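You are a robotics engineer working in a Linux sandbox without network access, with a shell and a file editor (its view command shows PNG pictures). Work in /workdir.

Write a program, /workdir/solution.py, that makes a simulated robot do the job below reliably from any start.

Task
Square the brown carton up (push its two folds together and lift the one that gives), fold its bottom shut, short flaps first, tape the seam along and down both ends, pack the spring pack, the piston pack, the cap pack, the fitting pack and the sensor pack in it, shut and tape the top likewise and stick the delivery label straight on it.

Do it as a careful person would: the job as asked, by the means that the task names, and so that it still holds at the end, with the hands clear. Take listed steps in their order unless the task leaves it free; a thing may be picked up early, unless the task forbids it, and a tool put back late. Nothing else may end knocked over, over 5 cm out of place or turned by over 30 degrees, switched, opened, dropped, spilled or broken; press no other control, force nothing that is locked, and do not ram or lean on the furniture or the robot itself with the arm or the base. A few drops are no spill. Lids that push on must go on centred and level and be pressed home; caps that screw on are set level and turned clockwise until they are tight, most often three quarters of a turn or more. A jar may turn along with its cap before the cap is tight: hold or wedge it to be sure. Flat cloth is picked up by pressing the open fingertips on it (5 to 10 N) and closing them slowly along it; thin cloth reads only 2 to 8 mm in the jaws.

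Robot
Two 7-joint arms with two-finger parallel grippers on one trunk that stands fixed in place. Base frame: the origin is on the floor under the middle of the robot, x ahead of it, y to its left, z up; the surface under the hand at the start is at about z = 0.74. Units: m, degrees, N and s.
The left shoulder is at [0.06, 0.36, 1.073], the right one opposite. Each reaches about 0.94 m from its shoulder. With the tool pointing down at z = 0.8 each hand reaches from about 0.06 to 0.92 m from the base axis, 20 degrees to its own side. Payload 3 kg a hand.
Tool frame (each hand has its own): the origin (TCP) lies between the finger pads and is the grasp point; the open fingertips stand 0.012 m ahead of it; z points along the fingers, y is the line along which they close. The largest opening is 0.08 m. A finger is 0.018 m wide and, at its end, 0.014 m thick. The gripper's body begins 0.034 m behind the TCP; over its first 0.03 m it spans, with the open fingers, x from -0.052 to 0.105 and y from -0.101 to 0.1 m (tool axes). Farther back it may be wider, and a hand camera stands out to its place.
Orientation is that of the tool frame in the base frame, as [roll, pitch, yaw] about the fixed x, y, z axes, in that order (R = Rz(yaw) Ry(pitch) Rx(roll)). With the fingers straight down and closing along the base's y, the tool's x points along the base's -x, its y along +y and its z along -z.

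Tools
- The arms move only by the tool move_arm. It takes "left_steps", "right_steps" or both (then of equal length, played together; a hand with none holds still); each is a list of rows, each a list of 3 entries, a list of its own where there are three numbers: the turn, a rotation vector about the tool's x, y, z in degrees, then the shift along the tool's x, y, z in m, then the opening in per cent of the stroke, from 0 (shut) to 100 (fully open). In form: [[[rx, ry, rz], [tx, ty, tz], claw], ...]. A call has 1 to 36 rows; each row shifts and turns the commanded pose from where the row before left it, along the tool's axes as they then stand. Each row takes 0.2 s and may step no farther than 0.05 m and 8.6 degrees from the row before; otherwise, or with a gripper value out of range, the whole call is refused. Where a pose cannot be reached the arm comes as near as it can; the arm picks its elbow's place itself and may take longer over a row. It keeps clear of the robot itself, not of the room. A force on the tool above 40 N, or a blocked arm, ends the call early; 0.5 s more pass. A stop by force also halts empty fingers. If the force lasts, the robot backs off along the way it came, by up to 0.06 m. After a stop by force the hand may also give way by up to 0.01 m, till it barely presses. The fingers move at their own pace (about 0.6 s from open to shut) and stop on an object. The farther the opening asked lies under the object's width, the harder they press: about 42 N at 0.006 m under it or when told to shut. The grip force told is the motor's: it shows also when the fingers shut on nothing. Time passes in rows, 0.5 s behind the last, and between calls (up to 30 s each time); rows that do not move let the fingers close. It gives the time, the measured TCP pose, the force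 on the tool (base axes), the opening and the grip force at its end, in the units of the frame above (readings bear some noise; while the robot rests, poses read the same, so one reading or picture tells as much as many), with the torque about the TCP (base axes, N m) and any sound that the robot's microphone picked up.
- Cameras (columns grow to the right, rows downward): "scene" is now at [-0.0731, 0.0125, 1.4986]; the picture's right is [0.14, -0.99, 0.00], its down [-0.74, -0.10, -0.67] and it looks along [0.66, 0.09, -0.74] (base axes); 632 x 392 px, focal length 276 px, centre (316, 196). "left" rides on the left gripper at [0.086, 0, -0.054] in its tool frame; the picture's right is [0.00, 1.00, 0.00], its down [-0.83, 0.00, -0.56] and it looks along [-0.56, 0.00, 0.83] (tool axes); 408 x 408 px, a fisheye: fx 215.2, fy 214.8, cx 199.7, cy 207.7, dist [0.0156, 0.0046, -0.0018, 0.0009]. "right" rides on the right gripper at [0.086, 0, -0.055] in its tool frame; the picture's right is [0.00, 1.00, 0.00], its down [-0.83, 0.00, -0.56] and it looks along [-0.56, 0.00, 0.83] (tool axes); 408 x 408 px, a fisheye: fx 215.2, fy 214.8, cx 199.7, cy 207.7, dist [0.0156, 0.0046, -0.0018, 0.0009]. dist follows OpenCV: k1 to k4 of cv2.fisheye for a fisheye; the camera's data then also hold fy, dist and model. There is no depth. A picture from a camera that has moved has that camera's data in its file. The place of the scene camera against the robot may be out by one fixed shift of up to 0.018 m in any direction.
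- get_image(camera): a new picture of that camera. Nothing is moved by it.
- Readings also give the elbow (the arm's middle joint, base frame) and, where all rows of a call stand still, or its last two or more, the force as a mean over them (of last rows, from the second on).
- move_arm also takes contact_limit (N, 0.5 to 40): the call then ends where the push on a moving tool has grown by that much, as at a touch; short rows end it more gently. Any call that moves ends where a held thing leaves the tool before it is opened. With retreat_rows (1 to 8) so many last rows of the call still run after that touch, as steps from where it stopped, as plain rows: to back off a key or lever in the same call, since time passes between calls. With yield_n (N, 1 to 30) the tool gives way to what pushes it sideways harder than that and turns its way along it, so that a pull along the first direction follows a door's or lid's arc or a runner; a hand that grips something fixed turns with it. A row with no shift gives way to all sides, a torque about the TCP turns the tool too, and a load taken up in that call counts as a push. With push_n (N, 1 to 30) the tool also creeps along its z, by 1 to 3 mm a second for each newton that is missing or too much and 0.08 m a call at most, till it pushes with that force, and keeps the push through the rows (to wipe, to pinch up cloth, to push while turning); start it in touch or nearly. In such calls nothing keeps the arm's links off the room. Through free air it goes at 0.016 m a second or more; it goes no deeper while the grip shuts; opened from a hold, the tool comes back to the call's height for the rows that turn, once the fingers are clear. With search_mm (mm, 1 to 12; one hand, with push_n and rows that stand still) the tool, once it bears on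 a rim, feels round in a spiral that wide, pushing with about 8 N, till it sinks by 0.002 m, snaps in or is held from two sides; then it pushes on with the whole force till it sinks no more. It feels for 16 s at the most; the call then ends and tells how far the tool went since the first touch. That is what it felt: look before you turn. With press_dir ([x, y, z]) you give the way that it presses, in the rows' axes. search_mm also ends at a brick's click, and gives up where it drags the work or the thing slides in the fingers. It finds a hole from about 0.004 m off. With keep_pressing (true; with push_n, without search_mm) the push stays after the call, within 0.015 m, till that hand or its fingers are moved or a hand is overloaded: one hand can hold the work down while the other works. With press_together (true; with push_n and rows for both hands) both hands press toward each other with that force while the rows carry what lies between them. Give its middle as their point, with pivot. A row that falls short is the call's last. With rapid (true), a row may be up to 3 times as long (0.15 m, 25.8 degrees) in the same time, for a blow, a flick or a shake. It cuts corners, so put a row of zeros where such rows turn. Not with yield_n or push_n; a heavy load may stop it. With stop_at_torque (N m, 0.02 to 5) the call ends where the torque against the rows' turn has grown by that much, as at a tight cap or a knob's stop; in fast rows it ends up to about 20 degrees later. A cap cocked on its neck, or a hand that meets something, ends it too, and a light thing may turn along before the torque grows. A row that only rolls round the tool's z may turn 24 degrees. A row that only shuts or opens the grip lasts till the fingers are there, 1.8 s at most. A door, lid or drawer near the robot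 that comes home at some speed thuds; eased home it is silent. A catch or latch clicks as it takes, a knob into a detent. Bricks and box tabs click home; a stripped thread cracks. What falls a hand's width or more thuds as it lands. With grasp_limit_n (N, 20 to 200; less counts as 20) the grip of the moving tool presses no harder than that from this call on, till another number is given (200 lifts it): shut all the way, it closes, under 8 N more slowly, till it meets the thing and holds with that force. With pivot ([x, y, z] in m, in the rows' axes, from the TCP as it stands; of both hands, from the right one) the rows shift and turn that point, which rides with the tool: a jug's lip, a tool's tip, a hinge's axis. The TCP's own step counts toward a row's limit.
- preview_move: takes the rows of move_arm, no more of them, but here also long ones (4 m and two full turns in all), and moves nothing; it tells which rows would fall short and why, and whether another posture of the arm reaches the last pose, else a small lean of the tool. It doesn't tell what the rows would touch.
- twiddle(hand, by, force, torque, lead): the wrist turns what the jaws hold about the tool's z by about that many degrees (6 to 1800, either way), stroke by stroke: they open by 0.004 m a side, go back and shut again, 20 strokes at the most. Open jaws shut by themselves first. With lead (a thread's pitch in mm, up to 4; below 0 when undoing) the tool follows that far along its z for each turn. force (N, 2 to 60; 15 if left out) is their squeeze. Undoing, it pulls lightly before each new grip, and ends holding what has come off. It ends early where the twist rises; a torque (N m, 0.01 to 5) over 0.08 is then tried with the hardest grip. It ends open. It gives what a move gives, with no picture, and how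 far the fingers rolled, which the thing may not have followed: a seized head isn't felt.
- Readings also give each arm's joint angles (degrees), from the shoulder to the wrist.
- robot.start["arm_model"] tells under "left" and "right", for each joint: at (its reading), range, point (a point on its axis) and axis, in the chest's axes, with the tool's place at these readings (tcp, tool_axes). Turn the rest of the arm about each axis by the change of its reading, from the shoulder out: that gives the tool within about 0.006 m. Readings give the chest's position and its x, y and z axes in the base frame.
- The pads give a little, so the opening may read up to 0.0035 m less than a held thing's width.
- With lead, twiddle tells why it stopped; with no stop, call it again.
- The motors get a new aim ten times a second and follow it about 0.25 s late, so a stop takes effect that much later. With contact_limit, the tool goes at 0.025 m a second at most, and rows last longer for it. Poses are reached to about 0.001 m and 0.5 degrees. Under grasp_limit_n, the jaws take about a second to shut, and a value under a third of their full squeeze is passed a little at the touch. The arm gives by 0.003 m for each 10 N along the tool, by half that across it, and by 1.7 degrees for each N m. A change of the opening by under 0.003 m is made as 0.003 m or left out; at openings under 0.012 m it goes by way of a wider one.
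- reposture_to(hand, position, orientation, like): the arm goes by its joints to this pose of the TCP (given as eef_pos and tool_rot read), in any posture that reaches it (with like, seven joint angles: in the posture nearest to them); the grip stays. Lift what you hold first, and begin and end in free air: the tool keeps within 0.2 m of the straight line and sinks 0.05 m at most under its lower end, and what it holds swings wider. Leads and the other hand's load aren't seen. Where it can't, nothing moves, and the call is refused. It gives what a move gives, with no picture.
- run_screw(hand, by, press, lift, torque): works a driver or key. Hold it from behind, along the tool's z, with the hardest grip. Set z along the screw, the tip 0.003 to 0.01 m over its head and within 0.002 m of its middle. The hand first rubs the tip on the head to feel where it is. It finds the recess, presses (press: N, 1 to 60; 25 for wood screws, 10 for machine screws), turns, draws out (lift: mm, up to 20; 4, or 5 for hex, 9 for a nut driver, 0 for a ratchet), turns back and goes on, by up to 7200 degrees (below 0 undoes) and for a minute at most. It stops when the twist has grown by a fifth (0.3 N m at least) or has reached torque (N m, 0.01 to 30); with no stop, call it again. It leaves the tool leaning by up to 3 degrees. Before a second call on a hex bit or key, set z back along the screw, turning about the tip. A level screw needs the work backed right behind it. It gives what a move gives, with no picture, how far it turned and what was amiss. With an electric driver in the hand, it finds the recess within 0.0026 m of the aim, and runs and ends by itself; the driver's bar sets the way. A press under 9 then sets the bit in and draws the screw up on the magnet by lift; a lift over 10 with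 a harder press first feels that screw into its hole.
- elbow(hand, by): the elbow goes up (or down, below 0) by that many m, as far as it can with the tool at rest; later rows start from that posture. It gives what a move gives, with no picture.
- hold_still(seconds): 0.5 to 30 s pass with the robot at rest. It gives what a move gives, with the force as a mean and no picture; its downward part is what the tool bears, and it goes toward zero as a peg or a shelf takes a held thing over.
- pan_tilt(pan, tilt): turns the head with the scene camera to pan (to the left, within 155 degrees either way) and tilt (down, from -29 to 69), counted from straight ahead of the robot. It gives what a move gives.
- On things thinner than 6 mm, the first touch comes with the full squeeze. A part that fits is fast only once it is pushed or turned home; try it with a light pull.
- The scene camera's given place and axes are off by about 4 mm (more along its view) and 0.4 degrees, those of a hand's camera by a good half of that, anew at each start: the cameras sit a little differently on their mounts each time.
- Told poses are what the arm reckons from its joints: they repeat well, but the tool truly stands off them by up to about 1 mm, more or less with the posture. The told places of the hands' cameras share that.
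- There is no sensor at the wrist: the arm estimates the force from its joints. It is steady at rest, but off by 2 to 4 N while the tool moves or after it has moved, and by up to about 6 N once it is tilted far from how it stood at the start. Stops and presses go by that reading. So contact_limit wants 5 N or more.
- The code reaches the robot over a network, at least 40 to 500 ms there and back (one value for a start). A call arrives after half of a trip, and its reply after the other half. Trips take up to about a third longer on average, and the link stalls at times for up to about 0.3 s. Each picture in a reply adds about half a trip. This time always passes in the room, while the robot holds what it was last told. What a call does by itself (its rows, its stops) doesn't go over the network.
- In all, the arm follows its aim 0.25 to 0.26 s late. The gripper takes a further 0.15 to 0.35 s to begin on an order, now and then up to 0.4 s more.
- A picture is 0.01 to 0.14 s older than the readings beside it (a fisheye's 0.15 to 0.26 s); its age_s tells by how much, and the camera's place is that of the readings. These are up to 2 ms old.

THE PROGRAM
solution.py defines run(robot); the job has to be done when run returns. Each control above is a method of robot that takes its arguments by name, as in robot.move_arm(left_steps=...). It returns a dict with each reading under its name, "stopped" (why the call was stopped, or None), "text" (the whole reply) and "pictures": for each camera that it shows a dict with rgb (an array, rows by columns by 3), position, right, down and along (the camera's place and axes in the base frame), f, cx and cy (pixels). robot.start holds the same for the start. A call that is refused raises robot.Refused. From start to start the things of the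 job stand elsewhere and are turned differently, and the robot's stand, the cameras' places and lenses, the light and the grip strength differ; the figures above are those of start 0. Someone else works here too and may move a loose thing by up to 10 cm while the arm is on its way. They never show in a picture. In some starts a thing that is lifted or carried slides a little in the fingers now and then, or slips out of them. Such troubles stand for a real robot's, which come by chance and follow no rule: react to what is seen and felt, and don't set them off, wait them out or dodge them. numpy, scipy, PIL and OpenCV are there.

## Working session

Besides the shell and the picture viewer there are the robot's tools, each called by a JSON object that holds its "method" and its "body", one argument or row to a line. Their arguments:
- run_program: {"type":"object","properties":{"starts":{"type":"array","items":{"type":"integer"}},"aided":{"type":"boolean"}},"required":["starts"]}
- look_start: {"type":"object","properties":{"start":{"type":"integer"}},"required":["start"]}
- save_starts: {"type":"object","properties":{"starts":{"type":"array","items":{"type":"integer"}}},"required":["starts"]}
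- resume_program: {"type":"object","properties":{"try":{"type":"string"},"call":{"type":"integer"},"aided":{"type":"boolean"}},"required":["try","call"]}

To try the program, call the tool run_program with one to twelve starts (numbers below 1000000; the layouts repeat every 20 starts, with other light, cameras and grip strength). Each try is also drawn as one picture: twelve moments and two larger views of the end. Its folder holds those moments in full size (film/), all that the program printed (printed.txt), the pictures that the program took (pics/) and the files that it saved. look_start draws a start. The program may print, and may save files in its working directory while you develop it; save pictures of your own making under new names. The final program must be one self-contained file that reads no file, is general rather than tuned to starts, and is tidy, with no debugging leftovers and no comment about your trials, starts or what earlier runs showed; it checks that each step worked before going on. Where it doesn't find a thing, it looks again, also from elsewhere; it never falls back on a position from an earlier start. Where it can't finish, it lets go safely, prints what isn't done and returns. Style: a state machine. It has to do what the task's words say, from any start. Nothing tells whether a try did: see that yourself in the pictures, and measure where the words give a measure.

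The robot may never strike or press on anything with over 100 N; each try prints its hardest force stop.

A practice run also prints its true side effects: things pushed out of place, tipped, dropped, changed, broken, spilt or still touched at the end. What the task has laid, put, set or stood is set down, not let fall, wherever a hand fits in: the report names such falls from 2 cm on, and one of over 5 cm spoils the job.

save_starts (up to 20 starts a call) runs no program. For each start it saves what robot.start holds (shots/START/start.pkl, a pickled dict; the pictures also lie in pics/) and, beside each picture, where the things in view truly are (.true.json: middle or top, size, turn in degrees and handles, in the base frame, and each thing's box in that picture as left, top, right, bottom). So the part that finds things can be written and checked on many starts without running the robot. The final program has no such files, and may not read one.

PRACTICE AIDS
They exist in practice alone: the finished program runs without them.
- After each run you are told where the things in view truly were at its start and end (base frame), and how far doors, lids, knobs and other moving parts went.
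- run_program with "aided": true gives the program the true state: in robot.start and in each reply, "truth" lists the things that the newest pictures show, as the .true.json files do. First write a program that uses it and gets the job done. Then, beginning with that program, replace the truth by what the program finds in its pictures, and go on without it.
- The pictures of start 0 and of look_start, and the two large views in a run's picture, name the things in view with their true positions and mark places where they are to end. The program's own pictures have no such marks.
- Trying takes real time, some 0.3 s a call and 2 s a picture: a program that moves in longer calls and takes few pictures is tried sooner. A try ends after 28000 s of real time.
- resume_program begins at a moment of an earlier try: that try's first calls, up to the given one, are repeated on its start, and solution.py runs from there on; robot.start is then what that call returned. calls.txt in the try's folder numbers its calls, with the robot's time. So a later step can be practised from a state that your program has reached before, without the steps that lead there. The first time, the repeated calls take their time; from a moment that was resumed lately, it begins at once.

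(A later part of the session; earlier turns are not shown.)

```bash
cd /workdir; ls; wc -l src/*
```

```text
build
dev
last
lg
pics
runs
shots
solution.py
src
start0
v
  297 src/00_base.py
  382 src/10_vision.py
  206 src/20_poses.py
  149 src/30_arms.py
  258 src/40_scene.py
  590 src/50_job.py
 1882 total
```

```bash
cd /workdir; cat src/00_base* src/20_poses*
```

```text
"""Erects a carton, tapes its bottom, packs it, tapes its top and labels it.

The job is a state machine (class Job). Each state looks with the hand cameras,
acts, checks the result and names the next state. Units: m, degrees, N.
"""
import collections
import copy
import functools
import itertools
import math
from typing import NamedTuple

import cv2
import numpy as np
from scipy.spatial.transform import Rotation

# ---------------------------------------------------------------- geometry

X, Y, Z = np.eye(3)
HANDS = ("left", "right")
SIDE = {"left": 1, "right": -1}


def vec(*numbers):
    return np.array(numbers, float)


def unit(v):
    return v / np.linalg.norm(v)


def sin(degrees):
    return math.sin(math.radians(degrees))


def cos(degrees):
    return math.cos(math.radians(degrees))


def wrap(degrees, period=360):
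    return (degrees + period / 2) % period - period / 2


def heading(yaw):
    return vec(cos(yaw), sin(yaw), 0)


def turn(axis, degrees):
    return Rotation.from_rotvec(axis * degrees, degrees=True).as_matrix()


def aim(fingers, camera):
    """Tool axes with the fingers along one direction and the camera toward another."""
    z = unit(fingers)
    x = unit(camera - z * (camera @ z))
    return np.column_stack([x, np.cross(z, x), z])


def leaning(toward, degrees):
    """The direction straight down, leant toward a level direction."""
    return -Z * cos(degrees) + toward * sin(degrees)


def sweep(first, last, step):
    """Evenly spaced values after the first, up to and including the last."""
    return np.linspace(first, last, 1 + max(1, math.ceil(abs(last - first) / step)))[1:]


class Pose(NamedTuple):
    """Where a tool is to be; an opening of None leaves the jaws as they are."""
    at: np.ndarray
    axes: np.ndarray
    opening: float = None

    def shifted(self, by):
        return self._replace(at=self.at + by)

    def backed(self, by):
        return self.shifted(-by * self.axes[:, 2])

    def at_height(self, z):
        return self.shifted((z - self.at[2]) * Z)

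    def opened(self, opening):
        return self._replace(opening=opening)


def placing(tool_point, at, axes, opening=None):
    """The pose that brings a point of the tool to a place."""
    return Pose(at - axes @ tool_point, axes, opening)


class Spot(NamedTuple):
    """Where a thing stands on the table and which way its long axis points."""
    x: float
    y: float
    yaw: float

    @property
    def along(self):
        return heading(self.yaw)

    @property
    def left(self):
        return heading(self.yaw + 90)

    def point(self, along=0.0, left=0.0, height=0.0):
        return vec(self.x, self.y, TABLE + height) + along * self.along + left * self.left

    def local(self, points):
        return (points - self.point()) @ np.column_stack([self.along, self.left, Z])

    def shifted(self, by):
        return Spot(self.x + by[0], self.y + by[1], self.yaw)

    def distance(self, other):
        return math.hypot(self.x - other.x, self.y - other.y)


class Block(NamedTuple):
    """An upright box, given by its ranges in the axes of a spot."""
    spot: Spot
    along: tuple
    left: tuple
    height: tuple

    def faces(self):
        corners = np.array([self.spot.point(*c) for c in itertools.product(self.along, self.left, self.height)])
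        return corners[[[0, 1, 3, 2], [4, 5, 7, 6], [0, 1, 5, 4], [2, 3, 7, 6], [0, 2, 6, 4], [1, 3, 7, 5]]]

    def rim(self, height=None):
        """Points all round the block's top."""
        top = self.faces()[5]
        points = np.vstack([np.linspace(a, b, 2 + int(np.linalg.norm(b - a) / 0.01))
                            for a, b in zip(top, np.roll(top, 1, 0))])
        return points if height is None else points * vec(1, 1, 0) + (TABLE + height) * Z

    def clearance(self, points):
        """Distance of the nearest point from the room that the block and its shadow take up."""
        low = vec(self.along[0], self.left[0], -1)
        high = vec(self.along[1], self.left[1], self.height[1])
        local = self.spot.local(points)
        return np.maximum(low - local, local - high).max(-1).min()

    def gap(self, other):
        """Distance between the footprints of two blocks."""
        return min(self.clearance(other.rim(0)), other.clearance(self.rim(0)))


def span(size):
    return -size / 2, size / 2


# ------------------------------------------------- measures of the things

TABLE = 0.74
CARD = 0.0035
LENGTH, WIDTH, WALL, FLAP = 0.24, 0.16, 0.101, 0.08
SLEEVE = WALL + 2 * FLAP
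HINGE = {True: 0.1035, False: 0.182}    # upper long creases over the table: upright or bottom up
SHORT_DROP = 0.004                      # the short flaps' creases lie this much lower
FLAT, FLAT_SKEW = (0.401, SLEEVE, 0.008), 2
FEEDER = (0.118, 0.12, 0.075)
LABEL_PANEL, LABEL_WIDTH = 0.038, 0.076
FEEDER_EDGE = -0.033                    # the edge that the label overhangs, from the label's middle


class Pack(NamedTuple):
    """A pack's measures as it lies, and its spot if that is known."""
    name: str
    length: float
    width: float
    height: float
    colour: tuple
    spot: Spot = None

    def at(self, spot):
        return self._replace(spot=spot)

    def shifted(self, by):
        return self.at(self.spot.shifted(by))

    def block(self):
        return Block(self.spot, span(self.length), span(self.width), (0, self.height))

    def ways_to_lie(self):
        a, b, c = sorted(self[1:4], reverse=True)
        return [Pack(self.name, *size, self.colour, self.spot) for size in ((a, b, c), (a, c, b), (b, c, a))]


# Colours are (warmth, greenness): log ratios of the channels, counted from the table's.
CARD_COLOUR, RED, WHITE = (0.335, 0.02), (0.75, -0.48), (-0.14, -0.02)
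PACKS = (Pack("spring pack", 0.060, 0.045, 0.032, (1.2, 0.45)),
         Pack("piston pack", 0.070, 0.050, 0.030, (-0.85, -0.04)),
         Pack("cap pack", 0.090, 0.046, 0.042, WHITE),
         Pack("fitting pack", 0.055, 0.042, 0.030, (-0.45, 0.42)),
         Pack("sensor pack", 0.050, 0.040, 0.036, (1.2, -0.02)))


# Ranges in the tool's axes: body, cable block, camera and its bracket, flange, wrist.
HAND_PARTS = (((-0.019, 0.019), (-0.101, 0.101), (-0.1, -0.034)),
              ((-0.052, -0.028), (-0.017, 0.017), (-0.078, -0.042)),
              ((0.078, 0.107), (-0.014, 0.014), (-0.077, -0.047)),
              ((0.02, 0.08), (-0.008, 0.008), (-0.09, -0.07)),
              ((-0.04, 0.04), (-0.04, 0.04), (-0.16, -0.105)),
              ((-0.047, 0.047), (-0.047, 0.047), (-0.26, -0.16)))


def finger_parts(opening):
    return [part for s in (1, -1) for part in (
        ((-0.009, 0.009), (s * opening / 2, s * (opening / 2 + 0.014)), (-0.02, 0.0125)),
        ((-0.01, 0.01), (s * opening / 2, s * (opening / 2 + 0.026)), (-0.04, -0.012)))]


def hand_faces(pose, parts):
    faces = np.vstack([Block(Spot(0, 0, 0), *part).faces() for part in parts]) - TABLE * Z
    return faces @ pose.axes.T + pose.at


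def flat_block(spot):
    """The flat carton; its spot points from the bottom flaps to the top flaps."""
    return Block(spot, span(FLAT[1]), span(FLAT[0]), (0, FLAT[2]))


def feeder_block(label):
    """The feeder under a label, whose spot points from its free end to its far end."""
    return Block(label, (FEEDER_EDGE, FEEDER_EDGE + FEEDER[0]), span(FEEDER[1]), (0, FEEDER[2]))


def label_block(spot, height):
    return Block(spot, span(3 * LABEL_PANEL), span(LABEL_WIDTH), (height - 0.0005, height))


def leaflet_blocks(foot, right, left):
    """The leaflet leans back from its foot; steps stand in for its slope."""
    return [Block(Spot(foot, 0, 0), (0.37 * low, 0.2), (right, left), (0, low + 0.03)) for low in np.arange(0, 0.26, 0.03)]


def gun_blocks(spot):
    """Handle, roll and head of the lying tape gun; its spot points from handle to head."""
    return (Block(spot, (-0.1535, -0.022), (-0.027, -0.005), (0.014, 0.044)),
            Block(spot, (-0.016, 0.09), (-0.043, 0.063), (0, 0.058)),
            Block(spot, (0.09, 0.155), (-0.063, -0.015), (0, 0.058)))


def gun_faces(spot):
    """The gun's red parts: its handle and the hub of its roll."""
    ring = [spot.point(0.037 + 0.03 * cos(a), 0.01 + 0.03 * sin(a), 0.057) for a in range(0, 360, 30)]
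    hub = [[ring[i], ring[i + 1], ring[10 - i], ring[11 - i]] for i in range(5)]
    return np.vstack([gun_blocks(spot)[0].faces(), hub])


def lying_faces(spot, skew):
    """The open sleeve on its front wall, the side walls at the skew angle to it."""
    rise = -spot.left * WIDTH * cos(skew) + Z * (WIDTH * sin(skew) + CARD)
    low = [spot.point(0, s * (LENGTH / 2 + CARD), 0.001) for s in (1, -1)]
    corners = [low[0], low[1], low[1] + rise, low[0] + rise]
    half = spot.along * SLEEVE / 2
    return np.array([[a - half, a + half, b + half, b - half] for a, b in zip(corners, corners[1:] + corners[:1])])


class Standing(NamedTuple):
    """The standing carton; flap angles count from vertical (0) inward to shut (90)."""
    spot: Spot
    upright: bool
    skew: float = 90.0
    left: float = 0.0
    right: float = 0.0
    short: float = 0.0

    def faces(self):
        spot = self.spot
        across = (WIDTH / 2 + CARD) * (spot.along * cos(self.skew) + spot.left * sin(self.skew))
        half = (LENGTH / 2 + CARD) * spot.along
        corners = [spot.point() + a * half + b * across for a, b in ((-1, 1), (1, 1), (1, -1), (-1, -1))]
        faces = []
        for k, angle in enumerate((self.left, self.short, self.right, self.short)):
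            a, b = corners[k], corners[(k + 1) % 4]
            edge = unit(b - a)
            crease = Z * (HINGE[self.upright] + CARD * max(0, sin(angle)) - SHORT_DROP * (k % 2))
            flap = FLAP * (Z * cos(angle) + vec(edge[1], -edge[0], 0) * sin(angle))
            first, last = a + crease + CARD * edge, b + crease - CARD * edge
            faces += [[a, b, b + crease, a + crease], [first, last, last + flap, first + flap]]
        return np.array(faces)


def on_end_faces(spot):
    """The carton on an end wall, halfway turned over, its taped bottom to the far side."""
    return Block(spot, (-0.115, 0.07), span(WIDTH + 2 * CARD), (0, LENGTH + 2 * CARD)).faces()


def bounds(spot, faces):
    """The block, in the axes of a spot, that holds all the faces."""
    local = spot.local(faces.reshape(-1, 3))
    return Block(spot, *zip(local.min(0), local.max(0)))


# ------------------------------------------------------------- hand poses
#
# "box" is the spot of the standing carton, "upright" tells whether its top is up, and a side
# is 1 (left) or -1 (right). "wall" is the spot of the wall that the lying carton rests on.

TIP, HALF_FINGER = 0.0125, 0.009        # fingertip ahead of the TCP, half a finger's width
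OPEN = 0.08
GRASP_DEPTH, PACKING_TILT = 0.003, 22   # tilted so, the hand's camera clears the box's wall
DOWN = aim(-Z, -X)
GUN_TILT = 17                           # the gun's handle then rests against the camera
GUN_GRIP = (-0.037, -0.016, 0.027)      # on the handle, in the lying gun's axes
ROLLER = vec(-0.1795, -0.034, -0.002)   # from the grip, in the axes of a hand square to the gun


def watching(target, azimuth, lean=30, distance=0.3):
    """An open hand that points at a target from a compass direction, its camera on the low side."""
    return Pose(target, aim(leaning(-heading(azimuth), lean), heading(azimuth)), OPEN).backed(distance)


def park_pose(box, side):
    return watching(box.point(0, 0, 0.11), box.yaw + side * 115, 34, 0.3)


def end_view(box, upright, side):
    """The left hand looks at the near end of the seam, the right hand at the far end."""
    if side > 0:
        return watching(box.point(-0.1, 0, HINGE[upright]), box.yaw + 140, 20, 0.2)
    return watching(box.point(0.135, 0, HINGE[upright]), box.yaw - 25, 0, 0.13)


def aside_pose(side):
    return Pose(vec(0.5, 0.38 * side - 0.12, 1.1), DOWN, OPEN)


def flat_press(flat, rise):
    return Pose(flat.point(0, 0, FLAT[2] + rise), aim(-Z, -flat.along), OPEN).backed(TIP)


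def wall_spot(flat):
    return flat.shifted(flat.left * WIDTH / 2)


def flat_spot(wall):
    return wall.shifted(-wall.left * WIDTH / 2)


def ridge(wall, skew):
    """The fold that rises as the carton opens."""
    return wall.point(0, -LENGTH / 2 - WIDTH * cos(skew) - CARD * sin(skew), 2 * CARD + WIDTH * sin(skew))


def fold_stop(wall, skew, standoff=0.0):
    """Fingers against the fold that stays down; they yield as the wall beside them rises."""
    room = max(0.0, 0.036 - 0.055 * cos(skew) / sin(skew))
    at = wall.point(0, LENGTH / 2 + 0.001 + CARD * sin(skew) + room + standoff, 0.0015)
    return placing(vec(-HALF_FINGER, 0, 0.012), at, aim(-Z, wall.left), 0.045)


def fold_push(wall, skew, depth):
    """Fingers that push the rising fold toward the other and lift it by friction."""
    at = ridge(wall, skew) + wall.left * depth - 0.009 * Z
    return placing(vec(-HALF_FINGER, 0, 0.012), at, aim(-Z, -wall.left), 0.045)


def fold_nest(wall, skew, push, gap, roll=15):
    """One finger behind the raised fold, the other over the upper wall."""
    depth = OPEN * sin(roll) - gap
    out = max(-(depth - CARD * (1 + cos(skew))) * sin(roll) / cos(roll), -depth * cos(skew) / sin(skew))
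    at = ridge(wall, skew) + wall.left * (push - out) - depth * Z
    return placing(vec(0, -OPEN / 2, TIP), at, aim(leaning(wall.left, roll), -wall.along), OPEN)


def hoist_pose(wall, skew):
    """Jaws over the near edge of the lying sleeve's upper flap."""
    at = wall.point(0.022 - SLEEVE / 2, -WIDTH * cos(skew), WIDTH * sin(skew) + 1.5 * CARD)
    return Pose(at, aim(wall.along, wall.left), 0.045)


def hanging_pose(box, skew):
    """The same grip once the sleeve hangs from that flap, now its left one."""
    at = box.point(WIDTH / 2 * cos(skew), WIDTH / 2 * sin(skew) + CARD / 2, SLEEVE - 0.022)
    return Pose(at, aim(-Z, -box.along))


def pinch_pose(box, upright, side, angle=0.0, skew=90.0, lift=0.0):
    """Jaws over the edge of a long flap; the two hands are staggered to clear each other."""
    crease = box.point(side * (0.034 + WIDTH / 2 * cos(skew)), side * WIDTH / 2 * sin(skew), HINGE[upright] + lift)
    up = Z * cos(angle) - side * box.left * sin(angle)
    face = side * box.left * cos(angle) + Z * sin(angle)
    return Pose(crease + 0.06 * up + CARD / 2 * face, aim(-up, -box.along))


def flap_pose(crease, inward, angle, axes, radius, standoff):
    """Open fingertips on the outer face of a flap."""
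    face = -inward * cos(angle) + Z * sin(angle)
    tips = crease + radius * (inward * sin(angle) + Z * cos(angle))
    tips = tips + (CARD + standoff + HALF_FINGER * abs(axes[:, 0] @ face)) * face
    return Pose(tips, axes, OPEN).backed(TIP)


def short_flap_pose(box, upright, side, angle, standoff=0.0):
    """The left hand takes the near short flap, the right hand the far one."""
    inward = side * box.along
    crease = box.point(-side * LENGTH / 2, 0, HINGE[upright] - SHORT_DROP)
    axes = aim(leaning(inward, 15 if side > 0 else np.interp(angle, [0, 60], [-5, 4])), -box.along)
    return flap_pose(crease, inward, angle, axes, np.interp(angle, [70, 100], [0.055, 0.04]), standoff)


def long_flap_pose(box, upright, side, angle, standoff=0.0):
    inward = -side * box.left
    crease = box.point(-side * 0.045, side * WIDTH / 2, HINGE[upright])
    return flap_pose(crease, inward, angle, aim(leaning(inward, 47), box.left), 0.048, standoff)


def short_flaps_hold(box, upright, rise):
    """The shut fingers between the short flaps, the edge of the hand's body on both."""
    edge = box.point(0, -0.022, HINGE[upright] + rise)
    return placing(vec(-0.019, 0, -0.034), edge, aim(leaning(box.left, 45), box.left), 0.0)


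def hug_pose(box, upright, side, gap):
    """The sides of the open fingers against a long wall, just under its crease."""
    at = box.point(0, side * (WIDTH / 2 + CARD + gap), HINGE[upright] - 0.02)
    return placing(vec(-HALF_FINGER, 0, 0.01), at, aim(leaning(-side * box.left, 9), side * box.left), OPEN)


def seam_hold(box, upright, rise):
    """One fingertip on each long flap, at the near end."""
    at = box.point(-0.078, 0, HINGE[upright] + CARD + rise)
    opening = np.interp(rise, [0.012, 0.055], [0.055, OPEN])
    return placing(vec(HALF_FINGER, 0, TIP), at, aim(leaning(box.along, 20), -box.along), opening)


def edge_hold(box, upright, rise):
    """Both fingertips on the shut left flap, clear of the seam."""
    crease = box.point(0.02, WIDTH / 2, HINGE[upright])
    return flap_pose(crease, -box.left, 90, aim(leaning(-box.left, 35), box.left), 0.025, rise)


def gun_grasp(gun):
    return Pose(gun.point(*GUN_GRIP), aim(-Z, -gun.along) @ turn(Y, -GUN_TILT))


def gun_axes(box, lean):
    """The axes of a hand square to the gun, whose head points down and leans to the far end."""
    head = leaning(box.along, lean)
    return np.column_stack([-head, np.cross(box.left, -head), box.left])


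def roller_pose(box, upright, along, rise, lean, roller=ROLLER):
    """The gun with its roller's axis so far along the seam and so high over the shut flaps."""
    axes = gun_axes(box, lean)
    return Pose(box.point(along, 0, HINGE[upright] + CARD + rise) - axes @ roller, axes @ turn(Y, -GUN_TILT))


def squeeze_pose(middle, box, side, roll, gap):
    """Open fingertips on a long wall; roll turns the camera from up (0) over near (-90) to down."""
    tilt = np.interp(roll, [-180, -90, -30, 0], [-8, 0, 0, 10])
    axes = aim(-side * box.left, Z * cos(roll) + box.along * sin(roll)) @ turn(Y, -tilt)
    reach = TIP * cos(tilt) + HALF_FINGER * abs(sin(tilt))
    return Pose(middle + side * box.left * (WIDTH / 2 + CARD + gap + reach), axes, OPEN)


def gripped_size(pack, turned):
    return pack.length if turned % 180 else pack.width


def pack_grasp(pack, turned, tilt):
    """Jaws on a pack's upper edge; turned by 0 or 180 they take it across its width."""
    camera = heading(pack.spot.yaw + turned)
    return Pose(pack.spot.point(0, 0, pack.height - GRASP_DEPTH), aim(leaning(camera, tilt), camera),
                min(OPEN, gripped_size(pack, turned) + 0.018))


def drag_pose(pack, azimuth, camera, roll):
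    """One open fingertip on a pack's top; the other one hangs beside it, clear of the table."""
    roll = min(roll, math.degrees(math.asin((pack.height - 0.008) / 0.091)))
    axes = aim(leaning(heading(azimuth), roll), heading(azimuth + camera))
    return placing(vec(0, math.copysign(OPEN / 2, axes[2, 1]), TIP), pack.spot.point(0, 0, pack.height), axes, OPEN)


def packing_pose(box, pack, along, left, floor):
    """A held pack just over a floor in the box. To get to the near end, the fingers have to point there."""
    pitch = np.interp(along, [-0.042, -0.029, -0.015], [28, 18, 0])
    axes = turn(box.left, pitch) @ aim(leaning(-box.left, PACKING_TILT), -box.left)
    rise = 0.003 + (pack.height - GRASP_DEPTH) * cos(pitch) + pack.width / 2 * sin(pitch)
    return Pose(box.point(along, left, floor + rise), axes)


def inspecting_pose(box):
    return Pose(box.point(0, 0.03, 0.25), aim(leaning(-box.left, PACKING_TILT), -box.left), OPEN)


def label_jaw(label, height, forward, up, slope, opening):
    """The lower fingertip at a place counted from the label's first fold; the fingers slope down."""
    axes = aim(leaning(label.along, 90 - slope), label.left)
    at = label.point(forward - LABEL_PANEL / 2, 0, height + up)
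    return placing(vec(0, math.copysign(opening / 2, -axes[2, 1]), TIP), at, axes, opening)


def label_press(label, height, along):
    """Two fingertips side by side on the label, the hand leaning over its far end."""
    return placing(vec(HALF_FINGER, 0, TIP), label.point(along, 0, height),
                   aim(leaning(-label.along, 38), label.along), 0.03)
```

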